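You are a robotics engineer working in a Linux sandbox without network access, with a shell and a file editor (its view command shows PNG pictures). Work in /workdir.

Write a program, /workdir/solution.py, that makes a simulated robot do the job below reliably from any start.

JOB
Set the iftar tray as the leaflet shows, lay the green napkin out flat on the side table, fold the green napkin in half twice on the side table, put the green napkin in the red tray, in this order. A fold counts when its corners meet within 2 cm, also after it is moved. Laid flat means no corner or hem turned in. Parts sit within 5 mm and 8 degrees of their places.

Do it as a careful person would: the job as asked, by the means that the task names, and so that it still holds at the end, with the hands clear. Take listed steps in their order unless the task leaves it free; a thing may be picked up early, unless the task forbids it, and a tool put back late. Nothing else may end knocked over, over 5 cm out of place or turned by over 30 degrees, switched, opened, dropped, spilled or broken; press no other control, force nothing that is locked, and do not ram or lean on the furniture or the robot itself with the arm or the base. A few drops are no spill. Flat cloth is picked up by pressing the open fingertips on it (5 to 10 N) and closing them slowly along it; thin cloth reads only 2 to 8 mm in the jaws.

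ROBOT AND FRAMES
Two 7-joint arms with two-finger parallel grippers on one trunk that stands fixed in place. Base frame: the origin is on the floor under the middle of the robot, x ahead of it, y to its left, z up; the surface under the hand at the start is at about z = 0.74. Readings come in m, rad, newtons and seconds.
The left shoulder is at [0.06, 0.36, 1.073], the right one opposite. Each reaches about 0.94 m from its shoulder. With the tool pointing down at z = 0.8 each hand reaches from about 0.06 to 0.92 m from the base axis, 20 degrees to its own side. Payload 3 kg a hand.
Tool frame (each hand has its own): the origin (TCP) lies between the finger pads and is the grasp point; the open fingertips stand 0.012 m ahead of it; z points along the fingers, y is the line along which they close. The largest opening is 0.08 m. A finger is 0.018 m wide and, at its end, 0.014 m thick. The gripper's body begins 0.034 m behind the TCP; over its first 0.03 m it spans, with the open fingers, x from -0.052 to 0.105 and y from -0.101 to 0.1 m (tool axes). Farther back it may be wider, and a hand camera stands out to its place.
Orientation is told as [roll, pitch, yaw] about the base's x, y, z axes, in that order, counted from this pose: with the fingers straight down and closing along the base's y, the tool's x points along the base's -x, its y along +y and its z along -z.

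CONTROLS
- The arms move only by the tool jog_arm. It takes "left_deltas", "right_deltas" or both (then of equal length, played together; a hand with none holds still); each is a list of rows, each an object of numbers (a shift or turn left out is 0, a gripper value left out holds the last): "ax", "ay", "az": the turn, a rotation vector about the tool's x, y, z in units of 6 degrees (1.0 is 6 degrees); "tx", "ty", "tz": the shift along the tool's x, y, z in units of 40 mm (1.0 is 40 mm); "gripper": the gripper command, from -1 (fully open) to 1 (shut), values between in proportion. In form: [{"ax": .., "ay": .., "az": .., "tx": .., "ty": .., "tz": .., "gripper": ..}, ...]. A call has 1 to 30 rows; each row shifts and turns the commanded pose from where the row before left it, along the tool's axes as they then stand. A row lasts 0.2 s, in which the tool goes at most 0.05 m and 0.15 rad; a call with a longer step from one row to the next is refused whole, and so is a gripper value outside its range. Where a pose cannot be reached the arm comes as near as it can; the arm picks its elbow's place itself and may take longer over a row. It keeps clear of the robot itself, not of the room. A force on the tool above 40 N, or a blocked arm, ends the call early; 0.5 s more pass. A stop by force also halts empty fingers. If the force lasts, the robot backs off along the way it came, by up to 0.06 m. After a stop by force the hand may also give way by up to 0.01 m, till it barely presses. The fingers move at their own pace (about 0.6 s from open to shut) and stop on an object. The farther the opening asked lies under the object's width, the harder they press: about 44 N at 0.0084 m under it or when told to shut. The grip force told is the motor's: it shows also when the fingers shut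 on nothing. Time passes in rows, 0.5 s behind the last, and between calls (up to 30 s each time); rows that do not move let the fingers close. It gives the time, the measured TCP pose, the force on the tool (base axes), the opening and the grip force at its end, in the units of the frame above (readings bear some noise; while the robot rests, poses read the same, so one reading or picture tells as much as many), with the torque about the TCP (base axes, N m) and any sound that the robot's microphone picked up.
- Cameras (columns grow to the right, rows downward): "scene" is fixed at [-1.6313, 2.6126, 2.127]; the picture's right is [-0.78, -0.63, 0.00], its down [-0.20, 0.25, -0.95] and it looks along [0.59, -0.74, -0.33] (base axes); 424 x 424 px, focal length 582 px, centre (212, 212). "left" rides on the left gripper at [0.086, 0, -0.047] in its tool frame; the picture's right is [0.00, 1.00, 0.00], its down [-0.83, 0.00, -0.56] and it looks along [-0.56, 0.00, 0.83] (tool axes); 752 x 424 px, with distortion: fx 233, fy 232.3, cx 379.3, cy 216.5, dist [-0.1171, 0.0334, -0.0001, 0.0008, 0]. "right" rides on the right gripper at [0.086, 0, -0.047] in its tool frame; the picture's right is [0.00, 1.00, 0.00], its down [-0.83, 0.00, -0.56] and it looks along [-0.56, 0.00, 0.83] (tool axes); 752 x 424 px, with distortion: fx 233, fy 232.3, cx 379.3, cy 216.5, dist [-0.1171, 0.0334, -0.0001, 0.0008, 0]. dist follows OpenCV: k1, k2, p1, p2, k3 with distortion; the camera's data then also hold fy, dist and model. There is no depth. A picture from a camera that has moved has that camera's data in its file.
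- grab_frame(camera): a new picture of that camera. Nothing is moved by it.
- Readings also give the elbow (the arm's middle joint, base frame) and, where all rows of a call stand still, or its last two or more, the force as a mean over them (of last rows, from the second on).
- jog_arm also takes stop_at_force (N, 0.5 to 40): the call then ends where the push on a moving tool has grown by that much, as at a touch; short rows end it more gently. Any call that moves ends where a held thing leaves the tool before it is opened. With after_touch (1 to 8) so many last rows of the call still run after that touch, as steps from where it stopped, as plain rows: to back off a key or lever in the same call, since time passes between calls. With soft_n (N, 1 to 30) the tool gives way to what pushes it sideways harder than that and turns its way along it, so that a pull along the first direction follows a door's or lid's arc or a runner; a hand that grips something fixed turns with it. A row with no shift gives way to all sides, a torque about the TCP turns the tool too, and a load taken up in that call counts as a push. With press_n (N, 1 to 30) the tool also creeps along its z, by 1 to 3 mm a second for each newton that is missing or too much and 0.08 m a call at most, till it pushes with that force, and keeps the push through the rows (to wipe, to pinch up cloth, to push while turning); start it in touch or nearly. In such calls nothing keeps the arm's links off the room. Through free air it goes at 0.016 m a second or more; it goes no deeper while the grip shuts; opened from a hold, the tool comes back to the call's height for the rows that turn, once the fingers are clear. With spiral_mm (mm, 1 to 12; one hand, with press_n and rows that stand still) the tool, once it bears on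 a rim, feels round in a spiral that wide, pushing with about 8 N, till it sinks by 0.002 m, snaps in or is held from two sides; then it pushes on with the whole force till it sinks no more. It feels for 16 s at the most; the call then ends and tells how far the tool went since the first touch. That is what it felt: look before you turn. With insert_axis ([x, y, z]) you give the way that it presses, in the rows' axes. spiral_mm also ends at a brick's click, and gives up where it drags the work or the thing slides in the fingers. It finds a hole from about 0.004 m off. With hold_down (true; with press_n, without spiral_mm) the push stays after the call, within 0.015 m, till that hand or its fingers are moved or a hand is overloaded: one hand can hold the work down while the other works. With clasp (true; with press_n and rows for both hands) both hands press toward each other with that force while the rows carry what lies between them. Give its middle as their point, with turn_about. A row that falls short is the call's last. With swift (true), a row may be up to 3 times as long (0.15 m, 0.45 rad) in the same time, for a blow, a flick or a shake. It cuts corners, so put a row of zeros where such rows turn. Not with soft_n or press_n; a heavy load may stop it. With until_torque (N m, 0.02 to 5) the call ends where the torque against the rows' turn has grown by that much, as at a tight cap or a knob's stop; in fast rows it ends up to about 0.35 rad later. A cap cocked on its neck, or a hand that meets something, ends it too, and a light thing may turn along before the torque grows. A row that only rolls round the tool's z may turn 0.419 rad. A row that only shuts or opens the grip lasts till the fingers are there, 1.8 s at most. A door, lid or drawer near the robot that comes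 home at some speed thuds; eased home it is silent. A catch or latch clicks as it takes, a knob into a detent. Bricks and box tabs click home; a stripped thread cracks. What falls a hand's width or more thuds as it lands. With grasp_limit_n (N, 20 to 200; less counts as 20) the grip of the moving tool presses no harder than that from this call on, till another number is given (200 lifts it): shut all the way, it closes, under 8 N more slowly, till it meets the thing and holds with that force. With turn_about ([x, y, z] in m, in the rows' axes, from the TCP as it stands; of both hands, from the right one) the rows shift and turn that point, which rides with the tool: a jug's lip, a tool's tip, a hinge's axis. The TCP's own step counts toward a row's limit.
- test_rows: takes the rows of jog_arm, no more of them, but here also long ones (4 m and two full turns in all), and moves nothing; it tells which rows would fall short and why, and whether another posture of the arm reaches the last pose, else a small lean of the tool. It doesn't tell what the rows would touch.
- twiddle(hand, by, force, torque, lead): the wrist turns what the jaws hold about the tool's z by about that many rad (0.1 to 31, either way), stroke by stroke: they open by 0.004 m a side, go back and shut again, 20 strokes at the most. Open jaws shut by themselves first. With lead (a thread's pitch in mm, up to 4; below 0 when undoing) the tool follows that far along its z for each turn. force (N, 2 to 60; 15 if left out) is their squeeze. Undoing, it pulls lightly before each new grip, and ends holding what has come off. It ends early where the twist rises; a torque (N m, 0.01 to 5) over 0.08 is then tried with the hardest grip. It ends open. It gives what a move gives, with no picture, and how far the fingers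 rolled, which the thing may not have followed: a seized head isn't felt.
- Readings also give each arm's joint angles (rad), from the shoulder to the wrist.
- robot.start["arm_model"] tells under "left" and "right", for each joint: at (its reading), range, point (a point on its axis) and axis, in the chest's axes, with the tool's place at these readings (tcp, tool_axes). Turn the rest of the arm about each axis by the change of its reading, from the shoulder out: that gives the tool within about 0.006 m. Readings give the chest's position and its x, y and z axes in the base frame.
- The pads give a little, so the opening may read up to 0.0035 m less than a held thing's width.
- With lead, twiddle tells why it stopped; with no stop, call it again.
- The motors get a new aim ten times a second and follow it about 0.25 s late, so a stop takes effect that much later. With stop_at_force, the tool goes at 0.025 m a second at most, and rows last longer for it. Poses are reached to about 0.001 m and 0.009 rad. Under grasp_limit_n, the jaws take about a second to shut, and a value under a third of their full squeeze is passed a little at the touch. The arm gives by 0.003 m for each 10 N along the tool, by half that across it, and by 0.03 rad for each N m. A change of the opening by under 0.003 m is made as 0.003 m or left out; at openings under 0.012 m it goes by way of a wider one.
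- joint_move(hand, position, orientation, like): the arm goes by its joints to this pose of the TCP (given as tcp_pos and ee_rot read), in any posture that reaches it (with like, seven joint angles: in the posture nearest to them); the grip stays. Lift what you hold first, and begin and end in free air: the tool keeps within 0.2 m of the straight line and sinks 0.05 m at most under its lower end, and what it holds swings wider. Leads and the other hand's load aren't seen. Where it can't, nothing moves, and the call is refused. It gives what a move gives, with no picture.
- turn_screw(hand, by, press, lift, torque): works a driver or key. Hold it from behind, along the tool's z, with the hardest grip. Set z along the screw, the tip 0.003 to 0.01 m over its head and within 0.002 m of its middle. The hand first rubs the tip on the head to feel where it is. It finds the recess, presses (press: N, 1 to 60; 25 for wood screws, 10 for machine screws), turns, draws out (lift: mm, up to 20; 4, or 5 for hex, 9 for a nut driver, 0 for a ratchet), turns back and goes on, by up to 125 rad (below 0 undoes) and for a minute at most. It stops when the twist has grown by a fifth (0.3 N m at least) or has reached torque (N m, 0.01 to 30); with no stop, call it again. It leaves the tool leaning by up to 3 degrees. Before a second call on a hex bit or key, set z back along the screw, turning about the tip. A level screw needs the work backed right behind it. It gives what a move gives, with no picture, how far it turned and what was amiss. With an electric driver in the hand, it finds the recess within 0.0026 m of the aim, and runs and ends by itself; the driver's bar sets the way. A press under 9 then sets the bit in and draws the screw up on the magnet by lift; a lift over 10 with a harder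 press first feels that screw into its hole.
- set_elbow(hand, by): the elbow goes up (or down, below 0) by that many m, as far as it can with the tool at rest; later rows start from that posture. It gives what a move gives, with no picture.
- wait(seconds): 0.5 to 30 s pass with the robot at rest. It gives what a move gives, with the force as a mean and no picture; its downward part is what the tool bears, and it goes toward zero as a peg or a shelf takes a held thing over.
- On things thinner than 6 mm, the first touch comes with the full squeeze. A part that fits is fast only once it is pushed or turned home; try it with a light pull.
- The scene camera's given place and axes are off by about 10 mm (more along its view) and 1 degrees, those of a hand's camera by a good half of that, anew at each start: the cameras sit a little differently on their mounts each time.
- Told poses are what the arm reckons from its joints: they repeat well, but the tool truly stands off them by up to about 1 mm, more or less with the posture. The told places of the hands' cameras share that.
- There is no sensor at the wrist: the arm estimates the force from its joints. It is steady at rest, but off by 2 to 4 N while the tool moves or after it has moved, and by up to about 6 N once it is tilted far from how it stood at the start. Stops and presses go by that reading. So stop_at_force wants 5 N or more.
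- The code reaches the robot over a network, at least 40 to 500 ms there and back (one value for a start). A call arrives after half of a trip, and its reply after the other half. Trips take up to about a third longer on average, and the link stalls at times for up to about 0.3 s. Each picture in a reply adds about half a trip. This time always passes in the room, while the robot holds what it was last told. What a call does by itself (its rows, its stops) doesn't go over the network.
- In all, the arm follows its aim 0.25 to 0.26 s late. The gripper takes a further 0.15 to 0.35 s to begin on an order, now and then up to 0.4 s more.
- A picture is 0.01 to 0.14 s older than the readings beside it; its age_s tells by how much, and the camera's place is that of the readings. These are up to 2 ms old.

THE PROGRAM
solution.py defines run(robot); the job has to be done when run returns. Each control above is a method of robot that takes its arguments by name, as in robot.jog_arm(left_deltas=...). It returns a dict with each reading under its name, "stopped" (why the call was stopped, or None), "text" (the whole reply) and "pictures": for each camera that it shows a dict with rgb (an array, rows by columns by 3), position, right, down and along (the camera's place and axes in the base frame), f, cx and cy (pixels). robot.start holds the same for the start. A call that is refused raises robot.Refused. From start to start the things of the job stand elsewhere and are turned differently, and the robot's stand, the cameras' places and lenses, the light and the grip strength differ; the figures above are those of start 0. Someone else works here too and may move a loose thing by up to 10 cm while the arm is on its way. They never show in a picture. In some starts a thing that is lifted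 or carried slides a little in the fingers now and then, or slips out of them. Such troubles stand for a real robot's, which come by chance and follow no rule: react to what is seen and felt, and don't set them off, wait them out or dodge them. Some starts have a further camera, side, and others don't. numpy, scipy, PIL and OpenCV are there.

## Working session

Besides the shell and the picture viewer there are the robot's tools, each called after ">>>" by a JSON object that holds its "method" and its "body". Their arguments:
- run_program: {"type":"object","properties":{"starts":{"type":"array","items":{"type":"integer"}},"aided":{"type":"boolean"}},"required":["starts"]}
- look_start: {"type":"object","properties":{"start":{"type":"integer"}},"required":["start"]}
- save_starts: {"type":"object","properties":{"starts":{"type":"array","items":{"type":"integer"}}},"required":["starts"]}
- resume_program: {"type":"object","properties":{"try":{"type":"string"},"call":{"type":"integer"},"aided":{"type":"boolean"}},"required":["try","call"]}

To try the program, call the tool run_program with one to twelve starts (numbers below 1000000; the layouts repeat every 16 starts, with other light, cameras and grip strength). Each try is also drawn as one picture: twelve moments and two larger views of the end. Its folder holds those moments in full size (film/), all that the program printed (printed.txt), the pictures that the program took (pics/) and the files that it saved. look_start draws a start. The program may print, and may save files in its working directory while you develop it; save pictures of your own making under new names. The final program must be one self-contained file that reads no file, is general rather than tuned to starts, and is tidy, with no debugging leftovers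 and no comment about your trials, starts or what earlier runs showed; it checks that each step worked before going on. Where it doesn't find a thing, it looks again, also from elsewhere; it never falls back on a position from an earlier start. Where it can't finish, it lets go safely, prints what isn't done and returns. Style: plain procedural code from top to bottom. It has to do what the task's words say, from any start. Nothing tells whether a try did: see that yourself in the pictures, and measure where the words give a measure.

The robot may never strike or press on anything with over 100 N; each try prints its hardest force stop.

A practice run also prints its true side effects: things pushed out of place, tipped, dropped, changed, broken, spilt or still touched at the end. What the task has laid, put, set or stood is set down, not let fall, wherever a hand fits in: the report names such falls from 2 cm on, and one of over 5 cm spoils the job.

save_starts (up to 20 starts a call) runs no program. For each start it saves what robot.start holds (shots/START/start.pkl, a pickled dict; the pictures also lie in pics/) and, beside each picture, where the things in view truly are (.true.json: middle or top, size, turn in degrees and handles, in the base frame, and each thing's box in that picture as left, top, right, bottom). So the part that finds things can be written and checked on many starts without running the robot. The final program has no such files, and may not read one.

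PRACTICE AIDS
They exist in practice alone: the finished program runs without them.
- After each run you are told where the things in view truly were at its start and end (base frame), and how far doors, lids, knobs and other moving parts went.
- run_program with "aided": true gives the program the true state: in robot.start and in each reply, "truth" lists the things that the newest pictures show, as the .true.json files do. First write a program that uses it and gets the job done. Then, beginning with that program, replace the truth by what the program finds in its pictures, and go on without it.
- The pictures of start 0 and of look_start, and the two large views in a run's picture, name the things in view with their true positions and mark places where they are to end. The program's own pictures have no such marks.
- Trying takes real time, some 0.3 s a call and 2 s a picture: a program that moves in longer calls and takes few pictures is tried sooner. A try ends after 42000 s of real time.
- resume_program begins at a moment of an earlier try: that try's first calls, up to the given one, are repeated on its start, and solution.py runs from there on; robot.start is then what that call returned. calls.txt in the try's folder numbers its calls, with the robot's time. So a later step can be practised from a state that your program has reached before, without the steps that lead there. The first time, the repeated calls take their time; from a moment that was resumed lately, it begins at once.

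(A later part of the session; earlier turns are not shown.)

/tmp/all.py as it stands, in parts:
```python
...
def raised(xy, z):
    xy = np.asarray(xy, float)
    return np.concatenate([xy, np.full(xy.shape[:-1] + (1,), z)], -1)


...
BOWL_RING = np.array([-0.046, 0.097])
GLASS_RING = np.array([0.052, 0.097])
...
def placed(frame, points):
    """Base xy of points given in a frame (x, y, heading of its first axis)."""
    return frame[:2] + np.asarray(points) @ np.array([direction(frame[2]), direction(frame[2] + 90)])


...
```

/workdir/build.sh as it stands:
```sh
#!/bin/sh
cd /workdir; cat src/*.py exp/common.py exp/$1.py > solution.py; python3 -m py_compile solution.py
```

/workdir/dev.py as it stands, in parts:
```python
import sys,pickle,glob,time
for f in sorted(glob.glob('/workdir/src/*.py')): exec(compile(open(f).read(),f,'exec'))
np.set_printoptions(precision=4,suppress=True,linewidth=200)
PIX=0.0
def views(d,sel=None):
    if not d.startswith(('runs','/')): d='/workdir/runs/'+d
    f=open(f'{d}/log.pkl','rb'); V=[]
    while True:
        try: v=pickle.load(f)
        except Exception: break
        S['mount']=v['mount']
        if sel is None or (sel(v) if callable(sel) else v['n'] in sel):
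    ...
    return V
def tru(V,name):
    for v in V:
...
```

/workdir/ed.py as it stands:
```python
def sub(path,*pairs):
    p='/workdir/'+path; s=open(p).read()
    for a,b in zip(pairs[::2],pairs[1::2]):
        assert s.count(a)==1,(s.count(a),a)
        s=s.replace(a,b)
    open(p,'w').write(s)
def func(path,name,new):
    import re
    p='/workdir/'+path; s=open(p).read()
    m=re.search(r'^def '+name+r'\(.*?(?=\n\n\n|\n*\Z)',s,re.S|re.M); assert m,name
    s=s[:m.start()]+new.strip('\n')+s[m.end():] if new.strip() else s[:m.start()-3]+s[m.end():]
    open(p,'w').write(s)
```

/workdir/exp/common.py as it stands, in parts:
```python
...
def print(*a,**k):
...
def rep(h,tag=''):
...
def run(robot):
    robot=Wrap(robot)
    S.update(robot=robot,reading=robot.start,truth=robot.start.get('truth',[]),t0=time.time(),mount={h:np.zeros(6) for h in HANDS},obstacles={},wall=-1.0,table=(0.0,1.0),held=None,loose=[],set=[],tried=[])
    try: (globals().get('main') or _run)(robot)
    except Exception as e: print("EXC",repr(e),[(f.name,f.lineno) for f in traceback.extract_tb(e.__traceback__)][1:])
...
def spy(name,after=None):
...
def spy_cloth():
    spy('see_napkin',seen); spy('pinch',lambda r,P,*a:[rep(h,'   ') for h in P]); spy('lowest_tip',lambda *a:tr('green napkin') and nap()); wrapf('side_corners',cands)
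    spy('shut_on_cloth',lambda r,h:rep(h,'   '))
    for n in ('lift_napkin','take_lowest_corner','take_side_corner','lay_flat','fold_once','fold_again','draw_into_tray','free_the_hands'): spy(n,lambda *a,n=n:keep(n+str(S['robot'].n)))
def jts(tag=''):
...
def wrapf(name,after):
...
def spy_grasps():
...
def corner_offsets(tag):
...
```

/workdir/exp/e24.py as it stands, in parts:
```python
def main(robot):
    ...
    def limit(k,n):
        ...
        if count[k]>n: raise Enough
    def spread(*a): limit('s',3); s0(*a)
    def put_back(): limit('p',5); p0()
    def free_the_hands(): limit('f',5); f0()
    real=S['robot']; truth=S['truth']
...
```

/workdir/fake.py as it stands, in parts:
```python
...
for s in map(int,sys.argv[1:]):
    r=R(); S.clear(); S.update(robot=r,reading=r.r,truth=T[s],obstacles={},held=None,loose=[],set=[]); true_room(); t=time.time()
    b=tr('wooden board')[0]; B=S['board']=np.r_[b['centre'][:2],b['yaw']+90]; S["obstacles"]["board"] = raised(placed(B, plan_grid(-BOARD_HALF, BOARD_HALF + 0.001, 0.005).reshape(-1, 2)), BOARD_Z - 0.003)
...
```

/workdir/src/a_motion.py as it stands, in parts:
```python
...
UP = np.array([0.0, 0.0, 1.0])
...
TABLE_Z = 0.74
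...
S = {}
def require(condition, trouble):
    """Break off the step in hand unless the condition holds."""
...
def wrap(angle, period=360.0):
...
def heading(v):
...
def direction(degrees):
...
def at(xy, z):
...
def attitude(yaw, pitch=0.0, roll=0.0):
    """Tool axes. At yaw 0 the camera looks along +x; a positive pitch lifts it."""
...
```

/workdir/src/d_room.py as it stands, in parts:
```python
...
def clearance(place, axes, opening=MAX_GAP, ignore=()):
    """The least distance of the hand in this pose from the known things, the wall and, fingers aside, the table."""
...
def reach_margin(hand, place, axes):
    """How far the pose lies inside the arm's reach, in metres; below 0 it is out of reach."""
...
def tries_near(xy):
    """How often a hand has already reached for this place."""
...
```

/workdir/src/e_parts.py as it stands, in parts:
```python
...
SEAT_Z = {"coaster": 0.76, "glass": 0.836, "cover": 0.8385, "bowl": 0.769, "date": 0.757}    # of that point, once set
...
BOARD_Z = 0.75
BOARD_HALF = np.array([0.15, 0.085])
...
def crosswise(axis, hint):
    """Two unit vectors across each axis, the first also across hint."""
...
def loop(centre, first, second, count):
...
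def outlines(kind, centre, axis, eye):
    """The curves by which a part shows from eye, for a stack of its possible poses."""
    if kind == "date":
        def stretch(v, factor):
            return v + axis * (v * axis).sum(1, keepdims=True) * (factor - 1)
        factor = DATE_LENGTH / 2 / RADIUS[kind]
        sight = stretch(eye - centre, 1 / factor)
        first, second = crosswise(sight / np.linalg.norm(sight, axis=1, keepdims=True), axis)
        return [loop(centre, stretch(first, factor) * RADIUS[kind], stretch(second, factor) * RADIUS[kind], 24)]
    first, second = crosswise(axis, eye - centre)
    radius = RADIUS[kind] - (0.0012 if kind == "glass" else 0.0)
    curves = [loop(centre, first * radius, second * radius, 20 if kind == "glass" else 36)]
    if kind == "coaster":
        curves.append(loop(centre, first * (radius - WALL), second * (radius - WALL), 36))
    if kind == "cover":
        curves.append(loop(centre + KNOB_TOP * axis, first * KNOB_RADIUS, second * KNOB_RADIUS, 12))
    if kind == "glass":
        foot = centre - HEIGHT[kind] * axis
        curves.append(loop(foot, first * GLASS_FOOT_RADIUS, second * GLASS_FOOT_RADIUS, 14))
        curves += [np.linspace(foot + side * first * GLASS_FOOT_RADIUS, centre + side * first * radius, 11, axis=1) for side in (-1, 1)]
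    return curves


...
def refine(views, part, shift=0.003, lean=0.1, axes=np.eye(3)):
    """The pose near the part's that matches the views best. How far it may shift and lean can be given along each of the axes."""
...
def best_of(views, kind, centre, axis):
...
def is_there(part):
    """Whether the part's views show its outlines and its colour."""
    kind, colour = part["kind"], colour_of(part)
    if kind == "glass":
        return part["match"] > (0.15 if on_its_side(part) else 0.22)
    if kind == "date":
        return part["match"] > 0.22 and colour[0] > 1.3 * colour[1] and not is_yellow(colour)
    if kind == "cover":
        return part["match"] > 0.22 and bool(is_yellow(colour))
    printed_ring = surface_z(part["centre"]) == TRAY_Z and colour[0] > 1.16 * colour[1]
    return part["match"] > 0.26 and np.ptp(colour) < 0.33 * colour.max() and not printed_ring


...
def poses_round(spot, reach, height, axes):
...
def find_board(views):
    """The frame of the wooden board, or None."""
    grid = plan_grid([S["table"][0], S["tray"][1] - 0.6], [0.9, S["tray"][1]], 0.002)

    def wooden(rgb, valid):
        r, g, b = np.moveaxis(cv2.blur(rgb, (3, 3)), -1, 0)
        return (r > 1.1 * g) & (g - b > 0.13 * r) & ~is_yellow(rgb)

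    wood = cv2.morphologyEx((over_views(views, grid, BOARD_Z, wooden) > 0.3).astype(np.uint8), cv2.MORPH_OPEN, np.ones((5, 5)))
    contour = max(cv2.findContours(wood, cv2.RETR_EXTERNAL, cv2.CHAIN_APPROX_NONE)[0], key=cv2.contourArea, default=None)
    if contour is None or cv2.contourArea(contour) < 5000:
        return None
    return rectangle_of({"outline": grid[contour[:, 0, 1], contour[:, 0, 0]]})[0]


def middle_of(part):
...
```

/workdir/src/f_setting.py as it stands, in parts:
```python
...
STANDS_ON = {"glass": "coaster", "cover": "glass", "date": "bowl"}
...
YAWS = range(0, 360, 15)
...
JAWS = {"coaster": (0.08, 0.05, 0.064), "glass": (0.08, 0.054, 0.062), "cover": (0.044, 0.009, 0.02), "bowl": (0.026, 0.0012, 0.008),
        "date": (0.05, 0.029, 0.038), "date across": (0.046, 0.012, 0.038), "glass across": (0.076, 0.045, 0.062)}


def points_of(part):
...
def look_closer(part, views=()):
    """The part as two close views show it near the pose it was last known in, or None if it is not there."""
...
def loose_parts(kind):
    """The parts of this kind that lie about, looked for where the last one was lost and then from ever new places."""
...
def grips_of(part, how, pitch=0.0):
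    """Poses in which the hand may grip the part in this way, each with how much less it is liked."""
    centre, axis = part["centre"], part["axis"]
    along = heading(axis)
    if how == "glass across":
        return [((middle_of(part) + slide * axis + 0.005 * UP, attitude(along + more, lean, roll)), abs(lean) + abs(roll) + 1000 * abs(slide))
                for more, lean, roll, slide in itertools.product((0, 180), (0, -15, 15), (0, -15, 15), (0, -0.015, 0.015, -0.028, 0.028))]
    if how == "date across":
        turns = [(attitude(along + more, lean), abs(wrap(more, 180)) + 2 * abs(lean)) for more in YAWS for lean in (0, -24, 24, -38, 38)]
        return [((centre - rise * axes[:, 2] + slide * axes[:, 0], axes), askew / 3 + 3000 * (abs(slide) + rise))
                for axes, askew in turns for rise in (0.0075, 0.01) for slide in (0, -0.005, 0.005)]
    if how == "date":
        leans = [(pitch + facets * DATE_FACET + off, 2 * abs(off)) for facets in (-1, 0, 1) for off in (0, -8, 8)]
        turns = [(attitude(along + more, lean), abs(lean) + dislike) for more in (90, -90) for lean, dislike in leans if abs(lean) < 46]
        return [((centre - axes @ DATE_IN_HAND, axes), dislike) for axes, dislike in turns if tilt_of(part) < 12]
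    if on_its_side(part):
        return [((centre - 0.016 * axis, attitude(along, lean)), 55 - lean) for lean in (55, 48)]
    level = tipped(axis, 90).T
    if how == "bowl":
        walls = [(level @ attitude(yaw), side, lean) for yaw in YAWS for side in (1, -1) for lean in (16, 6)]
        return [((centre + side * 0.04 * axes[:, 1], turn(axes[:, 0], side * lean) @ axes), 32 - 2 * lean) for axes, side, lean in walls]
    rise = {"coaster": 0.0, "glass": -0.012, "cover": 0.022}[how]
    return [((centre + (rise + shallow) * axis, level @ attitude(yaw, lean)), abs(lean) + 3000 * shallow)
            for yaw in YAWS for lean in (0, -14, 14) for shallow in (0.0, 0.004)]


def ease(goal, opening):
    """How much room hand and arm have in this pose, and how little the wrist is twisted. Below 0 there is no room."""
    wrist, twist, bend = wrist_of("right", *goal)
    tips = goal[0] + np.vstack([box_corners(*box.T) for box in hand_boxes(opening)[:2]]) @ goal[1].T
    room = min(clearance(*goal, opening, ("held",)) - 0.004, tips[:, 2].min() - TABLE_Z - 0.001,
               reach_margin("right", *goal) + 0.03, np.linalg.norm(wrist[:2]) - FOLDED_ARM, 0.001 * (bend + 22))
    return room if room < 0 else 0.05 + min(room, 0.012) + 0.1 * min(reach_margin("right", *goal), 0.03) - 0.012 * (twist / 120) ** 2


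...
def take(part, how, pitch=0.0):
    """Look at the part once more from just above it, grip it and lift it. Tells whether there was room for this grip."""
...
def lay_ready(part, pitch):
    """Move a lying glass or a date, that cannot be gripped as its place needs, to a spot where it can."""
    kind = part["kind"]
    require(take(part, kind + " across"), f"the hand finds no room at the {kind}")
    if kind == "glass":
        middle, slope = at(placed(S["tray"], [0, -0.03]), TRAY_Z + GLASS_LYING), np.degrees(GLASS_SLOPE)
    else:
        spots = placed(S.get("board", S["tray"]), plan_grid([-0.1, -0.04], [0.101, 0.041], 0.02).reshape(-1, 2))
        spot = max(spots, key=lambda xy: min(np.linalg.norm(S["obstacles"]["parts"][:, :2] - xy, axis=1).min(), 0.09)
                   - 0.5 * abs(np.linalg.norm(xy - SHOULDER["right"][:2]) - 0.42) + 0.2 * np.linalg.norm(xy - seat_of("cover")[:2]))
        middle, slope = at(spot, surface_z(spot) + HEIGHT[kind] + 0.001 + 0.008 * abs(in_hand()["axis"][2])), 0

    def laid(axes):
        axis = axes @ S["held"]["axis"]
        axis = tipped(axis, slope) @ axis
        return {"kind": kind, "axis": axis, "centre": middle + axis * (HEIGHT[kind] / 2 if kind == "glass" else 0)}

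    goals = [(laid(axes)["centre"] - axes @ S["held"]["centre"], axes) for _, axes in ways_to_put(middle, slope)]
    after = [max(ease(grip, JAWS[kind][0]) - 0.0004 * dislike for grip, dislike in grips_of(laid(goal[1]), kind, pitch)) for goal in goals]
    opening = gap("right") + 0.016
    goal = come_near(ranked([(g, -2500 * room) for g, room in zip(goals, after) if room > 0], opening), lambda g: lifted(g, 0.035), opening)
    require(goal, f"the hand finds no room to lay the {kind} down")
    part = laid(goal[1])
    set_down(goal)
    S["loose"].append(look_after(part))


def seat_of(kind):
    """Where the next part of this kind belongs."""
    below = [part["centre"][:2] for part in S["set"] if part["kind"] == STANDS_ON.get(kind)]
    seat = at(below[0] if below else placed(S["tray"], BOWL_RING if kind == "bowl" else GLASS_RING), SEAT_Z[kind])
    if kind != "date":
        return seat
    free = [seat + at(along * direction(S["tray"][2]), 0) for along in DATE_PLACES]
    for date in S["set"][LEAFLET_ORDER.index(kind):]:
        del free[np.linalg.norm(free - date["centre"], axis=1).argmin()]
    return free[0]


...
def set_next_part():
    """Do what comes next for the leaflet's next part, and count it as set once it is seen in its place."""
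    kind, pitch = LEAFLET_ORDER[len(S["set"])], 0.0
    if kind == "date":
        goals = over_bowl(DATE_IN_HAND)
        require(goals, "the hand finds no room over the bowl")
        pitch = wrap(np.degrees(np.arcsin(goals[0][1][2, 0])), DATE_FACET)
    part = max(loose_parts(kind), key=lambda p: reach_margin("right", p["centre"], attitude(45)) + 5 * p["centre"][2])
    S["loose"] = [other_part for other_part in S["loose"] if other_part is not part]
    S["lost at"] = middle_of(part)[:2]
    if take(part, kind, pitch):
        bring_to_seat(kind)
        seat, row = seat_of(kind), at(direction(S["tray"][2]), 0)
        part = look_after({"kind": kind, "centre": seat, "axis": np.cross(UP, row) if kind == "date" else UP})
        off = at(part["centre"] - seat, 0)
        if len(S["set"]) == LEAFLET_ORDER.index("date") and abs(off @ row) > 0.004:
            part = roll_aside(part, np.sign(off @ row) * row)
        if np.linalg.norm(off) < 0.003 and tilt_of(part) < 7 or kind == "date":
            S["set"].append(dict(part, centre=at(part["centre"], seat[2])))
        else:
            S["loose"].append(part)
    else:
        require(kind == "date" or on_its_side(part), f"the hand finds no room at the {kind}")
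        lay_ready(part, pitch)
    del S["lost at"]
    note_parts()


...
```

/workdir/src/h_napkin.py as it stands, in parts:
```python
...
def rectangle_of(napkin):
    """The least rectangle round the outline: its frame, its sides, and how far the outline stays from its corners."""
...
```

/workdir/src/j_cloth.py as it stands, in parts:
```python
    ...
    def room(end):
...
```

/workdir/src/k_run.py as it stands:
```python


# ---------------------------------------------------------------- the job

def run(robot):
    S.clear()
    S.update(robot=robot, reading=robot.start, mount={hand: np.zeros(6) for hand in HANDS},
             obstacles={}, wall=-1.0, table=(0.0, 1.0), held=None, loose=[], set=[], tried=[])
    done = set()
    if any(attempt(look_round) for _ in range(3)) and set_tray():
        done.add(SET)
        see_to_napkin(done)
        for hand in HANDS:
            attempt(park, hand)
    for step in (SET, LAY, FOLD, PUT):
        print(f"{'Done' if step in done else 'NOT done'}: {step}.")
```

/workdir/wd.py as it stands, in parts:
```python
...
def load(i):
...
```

```bash
cd /workdir && python3 t27.py; cat lg.sh; for s in 54 57 59; do echo == $s; ./lg.sh 086_start$s | grep -E "SET|broke|survey|TRUE" | cut -c1-200 | tail -9; done
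```

```text
086_start54/set228 [ 0.4221 -0.4264 -4.1849] -0.7746169503607621 (np.float64(0.215), np.float64(0.455383049639238))
[ 0.2846 -0.4224  0.7594] 14 2
    date [-76.  35.   9.] [ 0. 10. 64. 12. 50.]
    date [-76.  43.  11.] [-0. 10. 91. 36. 58.]
    date [-76.  27.   7.] [  1.  11.  39. -11.  41.]
    date [104.  43.  11.] [-28.  10.  91.  36.  58.]
    date across [179.   0.  24.] [ 5. 15. 34.  9. 49.]
    date across [-1.  0. 24.] [ 5. 15. 52.  9. 49.]
    date across [-31.  12.  21.] [ 5. 15. 52.  9. 49.]
    date across [-16.   7.  23.] [ 5. 15. 54. 11. 50.]
[ 0.3599 -0.5126  0.7488] 52 1
    date [142.   0.  -0.] [-6.  4. 76. 23. 21.]
    date [-38.   0.  -0.] [-6.  4. 76. 23. 21.]
    date [-38.  -5.  -6.] [-6.  3. 57. -5.  7.]
    date [142.   5.   6.] [ -7.   3. 101.  54.  34.]
    date across [-98.  38.  -6.] [ -3.  -2. 151.  96.  52.]
    date across [-98.  38.  -6.] [ -3.   1. 147.  93.  51.]
    date across [-98.  38.  -6.] [ -3.   4. 144.  91.  51.]
    date across [-98.  24.  -4.] [ -3.   0. 116.  66.  39.]
086_start59/set291 [ 0.431  -0.4646  0.    ] -0.8266182853927705 (np.float64(0.216), np.float64(0.4033817146072295))
[ 0.3195 -0.5744  0.7492] 22 1
    date [-68.  26.  10.] [ -0.   1. 167. 124.  60.]
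    date [-68.   0.  -0.] [-2.  5. 76. 24. 21.]
    date [112.   0.  -0.] [-2.  5. 76. 24. 21.]
    date [-68.  -7.  -3.] [-2.  3. 59. -2.  9.]
    date across [82.  0. -0.] [ 7.  6. 78. 26. 22.]
    date across [-98.   0.  -0.] [ 7.  6. 78. 26. 22.]
    date across [97.  0. -0.] [ 4.  6. 79. 27. 22.]
    date across [-83.   0.  -0.] [ 4.  6. 79. 27. 22.]
[ 0.3713 -0.5623  0.7495] 123 2
    date [213.   0.  -0.] [-5.  5. -2. 58. 25.]
    date [33.  0. -0.] [ -5.   5. 108.  58.  25.]
    date [33.  4. -7.] [ -6.   4. 100.  47.  20.]
    date [ 33.   9. -13.] [-6.  3. 96. 39. 16.]
    date across [-102.   37.   -8.] [ -1.   4. 162. 129.  56.]
    date across [78. 23. -5.] [ -2.   5. 145.  98.  43.]
    date across [-102.   23.   -5.] [ -2.   5. 145.  98.  43.]
    date across [ 78. -37.   8.] [ -2.   4. 103.  33.  15.]
#!/bin/bash
grep -v "\[pic\|elbow" runs/$1/log.txt | sed 's/the force on the tool changed.*/TOUCH/; s/(right hand)//; s/hand would fall short://; s/(1 is at the shoulder)//; s/another posture.*//; s/np.float64//g; s/\[ */[/g; s/  */ /g'
== 54
set_next_part broke off: the hand finds no room at the date.
survey date 0.50 [0.284 -0.423 0.759] e[0 0 0] 5/0 y0 | date 0.46 [0.36 -0.513 0.747] e[0 0 -2] 4/90 y-0
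set_next_part broke off: the hand finds no room at the date.
survey date 0.49 [0.284 -0.423 0.759] e[0 0 0] 5/0 y0 | date 0.45 [0.36 -0.513 0.748] e[0 0 -1] 6/90 y-0
set_next_part broke off: the hand finds no room at the date.
survey date 0.49 [0.284 -0.423 0.758] e[0 0 -1] 3/0 y-4 | date 0.46 [0.36 -0.513 0.748] e[0 0 -1] 6/90 y-0
set_next_part broke off: the hand finds no room at the date.
survey date 0.50 [0.284 -0.422 0.757] e[0 1 -2] 8/0 y1 | date 0.46 [0.36 -0.513 0.747] e[0 0 -2] 5/90 y-0
set_next_part broke off: the hand finds no room at the date.
== 57
set_next_part broke off: the hand finds no room at the coaster.
survey cove 0.38 [0.593 -0.177 0.764] e[0 0 1] 20/19 | bowl 0.63 [0.325 -0.202 0.76 ] e[0 0 -2] 2/0 | date 0.55 [0.296 -0.327 0.748] e[0 -1 -1] 2/180 y-1 | date 0.53 [0.284 -0.127 0.757] e[-1 -1 -2] 1
set_next_part broke off: the hand finds no room at the coaster.
survey cove 0.38 [0.593 -0.177 0.764] e[0 0 1] 20/19 | bowl 0.63 [0.325 -0.202 0.76 ] e[0 0 -2] 2/0 | date 0.55 [0.296 -0.327 0.748] e[0 -1 -1] 2/180 y-1 | date 0.53 [0.284 -0.127 0.757] e[-1 -1 -2] 1
set_next_part broke off: the hand finds no room at the coaster.
survey cove 0.38 [0.593 -0.177 0.764] e[0 0 1] 20/19 | bowl 0.63 [0.325 -0.202 0.76 ] e[0 0 -2] 2/0 | date 0.55 [0.296 -0.327 0.748] e[0 -1 -1] 2/180 y-1 | date 0.53 [0.284 -0.127 0.757] e[-1 -1 -2] 1
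set_next_part broke off: the hand finds no room at the coaster.
survey cove 0.38 [0.593 -0.177 0.764] e[0 0 1] 20/19 | bowl 0.63 [0.325 -0.202 0.76 ] e[0 0 -2] 2/0 | date 0.55 [0.296 -0.327 0.748] e[0 -1 -1] 2/180 y-1 | date 0.53 [0.284 -0.127 0.757] e[-1 -1 -2] 1
set_next_part broke off: the hand finds no room at the coaster.
== 59
set_next_part broke off: the hand finds no room at the date.
survey date 0.48 [0.318 -0.574 0.751] e[0 0 2] 24/180 y-0 | date 0.38 [0.37 -0.563 0.75 ] e[0 0 1] 6/90 y1
set_next_part broke off: the hand finds no room at the date.
survey date 0.48 [0.318 -0.574 0.748] e[0 0 -1] 20/180 y1 | date 0.39 [0.37 -0.563 0.749] e[0 0 0] 6/90 y1
set_next_part broke off: the hand finds no room at the date.
survey date 0.48 [0.319 -0.574 0.75 ] e[1 0 1] 24/180 y-0 | date 0.39 [0.371 -0.563 0.749] e[1 0 0] 7/90 y1
set_next_part broke off: the hand finds no room at the date.
survey date 0.47 [0.319 -0.574 0.75 ] e[1 0 1] 21/180 y-1 | date 0.38 [0.371 -0.563 0.748] e[1 0 -1] 7/90 y1
set_next_part broke off: the hand finds no room at the date.
```

```bash
cd /workdir && for d in runs/086_start*; do echo -n "${d##*start} "; ./lg.sh ${d#runs/} | grep -A1 "^SET 7" | grep TRUE | tail -1 | sed 's/TRUE//; s/ z0\.[0-9]*//g' | cut -c1-230; echo; done | grep -v '^$'; python3 - <<'E'
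import json,glob
t=json.load(open(sorted(glob.glob('/workdir/shots/0/pics/*right*.true.json'))[0]))
for x in (t if isinstance(t,list) else t.get('things',t)): print(str(x)[:330])
E
```

```text
48  cove [-0.9 -0.5] t0 | bowl [1. 0.5] t0 | coas [-0.8 0.5] t0 | date [-18. 0.5] t180 y0 | date [21.1 1.4] t44 y0 | date [2. -0.6] t136 y0 | glas [-0.9 -0.5] t0
50  cove [-1. 3.6] t0 | bowl [-0.5 1.8] t0 | coas [-1.4 1.6] t0 | date [19.7 0.6] t0 y-3 | date [-20.3 -0.1] t180 y0 | date [-1.4 2. ] t0 y-2 | glas [-1.2 2.6] t0
51  cove [-1.6 0.1] t0 | bowl [-0.6 -1.1] t0 | coas [-0.6 0.2] t0 | date [18.5 -0.1] t136 y-1 | date [-1.4 -2.2] t0 y1 | date [-21. -0.3] t180 y0 | glas [-0.6 0.2] t0
53  cove [-0.6 -0.7] t0 | bowl [-0.7 -1.3] t0 | coas [-1.5 1.3] t0 | date [0.3 -2.3] t44 y-2 | date [19.3 -2. ] t44 y1 | date [-20.7 -1.6] t0 y5 | glas [-0.6 0.3] t0
54 
56  cove [0.1 -1.2] t0 | bowl [-1.2 -0.5] t0 | coas [-1.7 -0.3] t0 | date [18.5 0.3] t0 y1 | date [-20.9 0.9] t180 y-2 | date [-2.1 -0.1] t0 y-1 | glas [-0.8 -0.8] t0
57 
58  cove [-1.7 1.9] t0 | bowl [-0.7 -0.8] t0 | coas [-0.7 0.9] t0 | date [-20.7 -2.1] t44 y0 | date [0.3 -0.8] t44 y0 | date [20.3 0.6] t44 y-4 | glas [-0.7 1.9] t0
59 
60  cove [0.5 -0.2] t0 | bowl [-0.2 -1. ] t0 | coas [0.5 -0.2] t0 | date [1.2 -2.8] t44 y4 | date [-19.6 -0.7] t0 y0 | date [21.2 -1. ] t44 y0 | glas [-0.5 -0.4] t0
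62  cove [3.3 -1.9] t0 | bowl [-0.3 -1.6] t0 | coas [1.4 -2.3] t0 | date [19.1 -2.2] t44 y1 | date [-1.1 -2.7] t0 y1 | date [-22.5 -2.5] t44 y2 | glas [2.4 -2.1] t0
68  cove [1.7 -0.7] t0 | bowl [-0.2 0.1] t0 | coas [1.5 0.3] t0 | date [-19.3 -0.2] t0 y1 | date [19.9 0.5] t44 y0 | date [-0.2 0.1] t44 y0 | glas [1.7 -0.7] t0
{'name': 'red tray', 'centre': [0.552, -0.247, 0.748], 'size': [0.22, 0.32, 0.016], 'yaw': -87.0, 'tilt': 0, 'foot_top_z': [0.74, 0.756], 'box': [307, 79, 489, 272]}
{'name': 'steel coaster', 'centre': [0.555, -0.552, 0.758], 'size': [0.06, 0.058, 0.016], 'yaw': -90.0, 'tilt': 0, 'foot_top_z': [0.75, 0.766], 'box': [187, 185, 229, 222]}
{'name': 'tea glass', 'centre': [0.762, -0.505, 0.766], 'size': [0.058, 0.057, 0.088], 'yaw': -89.0, 'tilt': 87, 'foot_top_z': [0.727, 0.806], 'box': [249, 268, 288, 314]}
{'name': 'glass cover', 'centre': [0.661, -0.447, 0.766], 'size': [0.062, 0.062, 0.033], 'yaw': -91.0, 'tilt': 0, 'foot_top_z': [0.75, 0.783], 'box': [268, 239, 303, 266]}
{'name': 'date bowl', 'centre': [0.495, -0.474, 0.762], 'size': [0.084, 0.082, 0.025], 'yaw': -90.0, 'tilt': 0, 'foot_top_z': [0.75, 0.775], 'box': [205, 140, 268, 200]}
{'name': 'date', 'centre': [0.35, -0.45, 0.749], 'size': [0.036, 0.018, 0.017], 'yaw': 60.0, 'tilt': 180, 'foot_top_z': [0.74, 0.757], 'box': [209, 33, 247, 62]}
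{'name': 'date', 'centre': [0.393, -0.556, 0.759], 'size': [0.036, 0.018, 0.017], 'yaw': -13.0, 'tilt': 0, 'foot_top_z': [0.75, 0.767], 'box': [141, 76, 166, 111]}
{'name': 'date', 'centre': [0.491, -0.623, 0.749], 'size': [0.036, 0.018, 0.017], 'yaw': 180.0, 'tilt': 180, 'foot_top_z': [0.74, 0.757], 'box': [142, 153, 163, 178]}
{'name': 'green napkin', 'centre': [0.619, 0.002, 0.754], 'corners': [[0.517, 0.007, 0.751], [0.677, -0.109, 0.741], [0.733, -0.021, 0.744], [0.633, 0.113, 0.756]], 'top_z': 0.788, 'own_corners': [[0.577, -0.013, 0.741], [0.538, 0.052, 0.742], [0.603, 0.085, 0.746], [0.677, -0.109, 0.741]], 'lies_open': 0.32, 'box': [466, 174, 5
{'name': 'side table', 'top': [0.725, -0.265, 0.74], 'size': [1.22, 0.8], 'yaw': -90.0}
{'name': 'red tray', 'top': [0.498, -0.249, 0.744], 'size': [0.2, 0.196], 'yaw': -87.0}
{'name': 'wooden board', 'centre': [0.53, -0.51, 0.745], 'size': [0.17, 0.3, 0.01], 'yaw': -90.0, 'tilt': 0, 'foot_top_z': [0.74, 0.75], 'box': [126, 73, 303, 257]}
{'name': 'iftar tray leaflet', 'centre': [0.872, -0.259, 0.873], 'size': [0.42, 0.193, 0.265], 'yaw': -86.0, 'tilt': 0, 'foot_top_z': [0.74, 1.005], 'box': [267, 278, 526, 466]}
```

```bash
cd /workdir && python3 - <<'E'
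from ed import *
p='src/e_parts.py'
sub(p,'''    first, second = crosswise(axis, eye - centre)
    radius =''','''    if kind == "board":
        along, across = BOARD_HALF[0] * axis, BOARD_HALF[1] * np.cross(UP, axis)
        corners = loop(centre, along + across, across - along, 4)
        return [np.linspace(corners[:, i], corners[:, i + 1], 25, axis=1) for i in range(4)]
    first, second = crosswise(axis, eye - centre)
    radius =''','''    return rectangle_of({"outline": grid[contour[:, 0, 1], contour[:, 0, 0]]})[0]
''','''    frame = rectangle_of({"outline": grid[contour[:, 0, 1], contour[:, 0, 0]]})[0]
    centres, axes = poses_round(frame[:2], 0.021, 0, raised(direction(frame[2] + np.arange(-8, 9)).T, 0))
    board = refine(views, best_of(views, "board", raised(centres[:, :2], BOARD_Z), axes), (0.0015, 0.0015, 0), (0.01, 0.01, 0))
    return np.r_[board["centre"][:2], heading(board["axis"])]
''')
E
cat > t38.py <<'E'
from dev import *
for d in sorted(glob.glob('runs/086_start*')):
    V=views(d,lambda v:'survey' in v['tag'] and 'look_closer' not in v['tag'] and v['n']<25)[:3]
    S.update(pickle.load(open(d+'/room.pkl','rb'))); S.pop('board',0); t=time.time(); b=find_board(V); T=tru(V,'wooden board')[0]
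    print(d[-2:],((b[:2]-T['centre'][:2])*1000).round(1),round(wrap(b[2]-T['yaw']-90,180),1),round(time.time()-t,1))
E
python3 t38.py
```

```text
48 [0.3 0.2] 0.2 1.9
50 [0.5 0.5] -0.4 1.9
51 [-0.   0.9] -0.2 1.8
53 [-0.4  0.1] -0.0 1.8
54 [0.9 1.2] -0.3 1.7
56 [1.8 1.2] 0.0 1.7
57 [-0.2 -0. ] 0.5 1.8
58 [ 1.1 -0.1] 0.2 1.8
59 [1.6 0.8] 0.6 1.7
60 [0.3 0.6] 1.3 1.7
62 [-0.  -0.8] 0.5 1.6
68 [ 1.1 -0.5] 0.8 1.6
```

```bash
cd /workdir && python3 - <<'E'
from ed import *
p='src/f_setting.py'
sub(p,'''        "date": (0.05, 0.029, 0.038), "date across": (0.046, 0.012, 0.038), "glass across": (0.076, 0.045, 0.062)}
''','''        "date": (0.05, 0.029, 0.038), "date across": (0.031, 0.012, 0.026), "date askew": (0.046, 0.012, 0.038),
        "glass across": (0.076, 0.045, 0.062)}
''','''    if how == "date across":
        turns = [(attitude(along + more, lean), abs(wrap(more, 180)) + 2 * abs(lean)) for more in YAWS for lean in (0, -24, 24, -38, 38)]
''','''    if how in ("date across", "date askew"):
        turns = [(attitude(along + more, lean), abs(wrap(more, 180)) + 2 * abs(lean)) for more in YAWS for lean in (0, -24, 24, -38, 38)
                 if how == "date askew" or abs(wrap(more, 180)) <= 30]
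''','''clearance(*goal, opening, ("held",)) - 0.004, tips[:, 2].min() - TABLE_Z - 0.001,''','''clearance(*goal, opening, ("held",)) - S["margin"], tips[:, 2].min() - TABLE_Z - 0.001,''',
'''    require(take(part, kind + " across"), f"the hand finds no room at the {kind}")
''','''    require(any(take(part, how) for how in JAWS if how.startswith(kind + " ")), f"the hand finds no room at the {kind}")
''','''    part = max(loose_parts(kind), key=lambda p: reach_margin("right", p["centre"], attitude(45)) + 5 * p["centre"][2])
    S["loose"] = [other_part for other_part in S["loose"] if other_part is not part]
    S["lost at"] = middle_of(part)[:2]
''','''    part = max(loose_parts(kind), key=lambda p: reach_margin("right", p["centre"], attitude(45)) + 5 * p["centre"][2] - tries_near(p["centre"]))
    tries = tries_near(part["centre"])
    S["tried"].append(part["centre"][:2])
    S["lost at"], S["margin"] = middle_of(part)[:2], max(0.004 - 0.001 * tries, 0.001)
    S["loose"] = [other_part for other_part in S["loose"] if other_part is not part]
    part = tries and look_closer(part) or part
''','''    below = [part["centre"][:2] for part in S["set"] if part["kind"] == STANDS_ON.get(kind)]
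    seat = at(below[0] if below else placed(S["tray"], BOWL_RING if kind == "bowl" else GLASS_RING), SEAT_Z[kind])
''','''    ring = placed(S["tray"], BOWL_RING if kind in ("bowl", "date") else GLASS_RING)
    below = next((part["centre"][:2] for part in S["set"] if part["kind"] == STANDS_ON.get(kind)), ring)
    seat = at(below + np.clip((ring - below) / 2, -0.0008, 0.0008), SEAT_Z[kind])
''')
sub('src/e_parts.py','''        return part
    level =''','''        return dict(part, centre=part["centre"] + max(TABLE_Z - points_of(part)[:, 2].min(), 0) * UP)
    level =''')
sub('src/k_run.py','tried=[])','tried=[], margin=0.004)')
sub('exp/common.py','tried=[])','tried=[],margin=.004)')
sub('fake.py','loose=[],set=[])','loose=[],set=[],tried=[],margin=.004)')
sub('exp/common.py','''    spy('shut_on_cloth',lambda r,h:rep(h,'   '))
    for n in ('lift_napkin','take_lowest_corner','take_side_corner','lay_flat','fold_once','fold_again','slide_over_edge',''','''    wrapf('shut_on_cloth',lambda r,h:corner_offsets('shut '+h)); spy_grasps()
    for n in ('lift_napkin','take_lowest_corner','take_side_corner','lay_flat','fold_once','fold_again','slide_over_edge',''')
sub('exp/e24.py',"limit('s',3)","limit('s',5)","limit('f',5)","limit('f',7)")
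E
grep -n "def direction" -A3 src/a_motion.py; ./build.sh e24 && timeout 550 python3 fake.py 6 9 11 2>&1 | cut -c1-700
```

```text
58:def direction(degrees):
59-    return np.array([np.cos(np.radians(degrees)), np.sin(np.radians(degrees))])
60-
61-

 6 coasr [15  0  0]>[30  0  0] 0.76 0.8 | glass [30  0  0]>[60  0  0] 0.824 0.87 | cover [45  0  0]>[60  0  0] 0.86 0.91 | bowll [90  0 16]>[135 -11  11] 0.769 0.93 | datee [81  8 -1]>[-9  6 36] 0.775 0.82 | dates [80  0  0]>[5 0 0] 0.767 0.8 | dates [14 -6 23]>[ 89 -24   0] 0.767 0.8 | datee [ -1   0 -14]>[-9  5 30] 0.784 0.83 | datee [65 18 -8]>[-9  4 24] 0.785 0.83 | 81 107 41

 9 coasr [60  0  0]>[60  0  0] 0.76 0.8 | glass [-27   0   0]>[-12   0   0] 0.775 0.83 | glass [168 -10 -47]>[78 38 -8] 0.82 0.89 | cover [60  0  0]>[75  0  0] 0.86 0.91 | bowll [ 15 -15  -4]>[ 75  -4 -15] 0.769 0.83 | datee [76  8 -2]>[ 95 -36  -3] 0.775 0.84 | datee [175   1  14]>[ 95 -30  -3] 0.784 0.83 | datee [ 68 -30  12]>[ 95 -24  -2] 0.785 0.83 | 73 106 27

 11 coasr [30  0  0]>[60  0  0] 0.76 0.82 | glass [-19   0   0]>[56  0  0] 0.775 0.83 | glass [ 56 -40  27]>[ 71  37 -13] 0.82 0.87 | cover [45  0  0]>[60  0  0] 0.86 0.91 | bowll [  0 -16   0]>[ 75  -4 -15] 0.769 0.83 | datee [-1  0 -8]>[104 -35  -9] 0.775 0.82 | dates [101   0   0]>[56  0  0] 0.767 0.8 | datee [-69  -6  -2]>[104 -29  -7] 0.784 0.93 | datee [ -4  -1 -12]>[104 -23  -6] 0.785 0.83 | 82 122 29
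```

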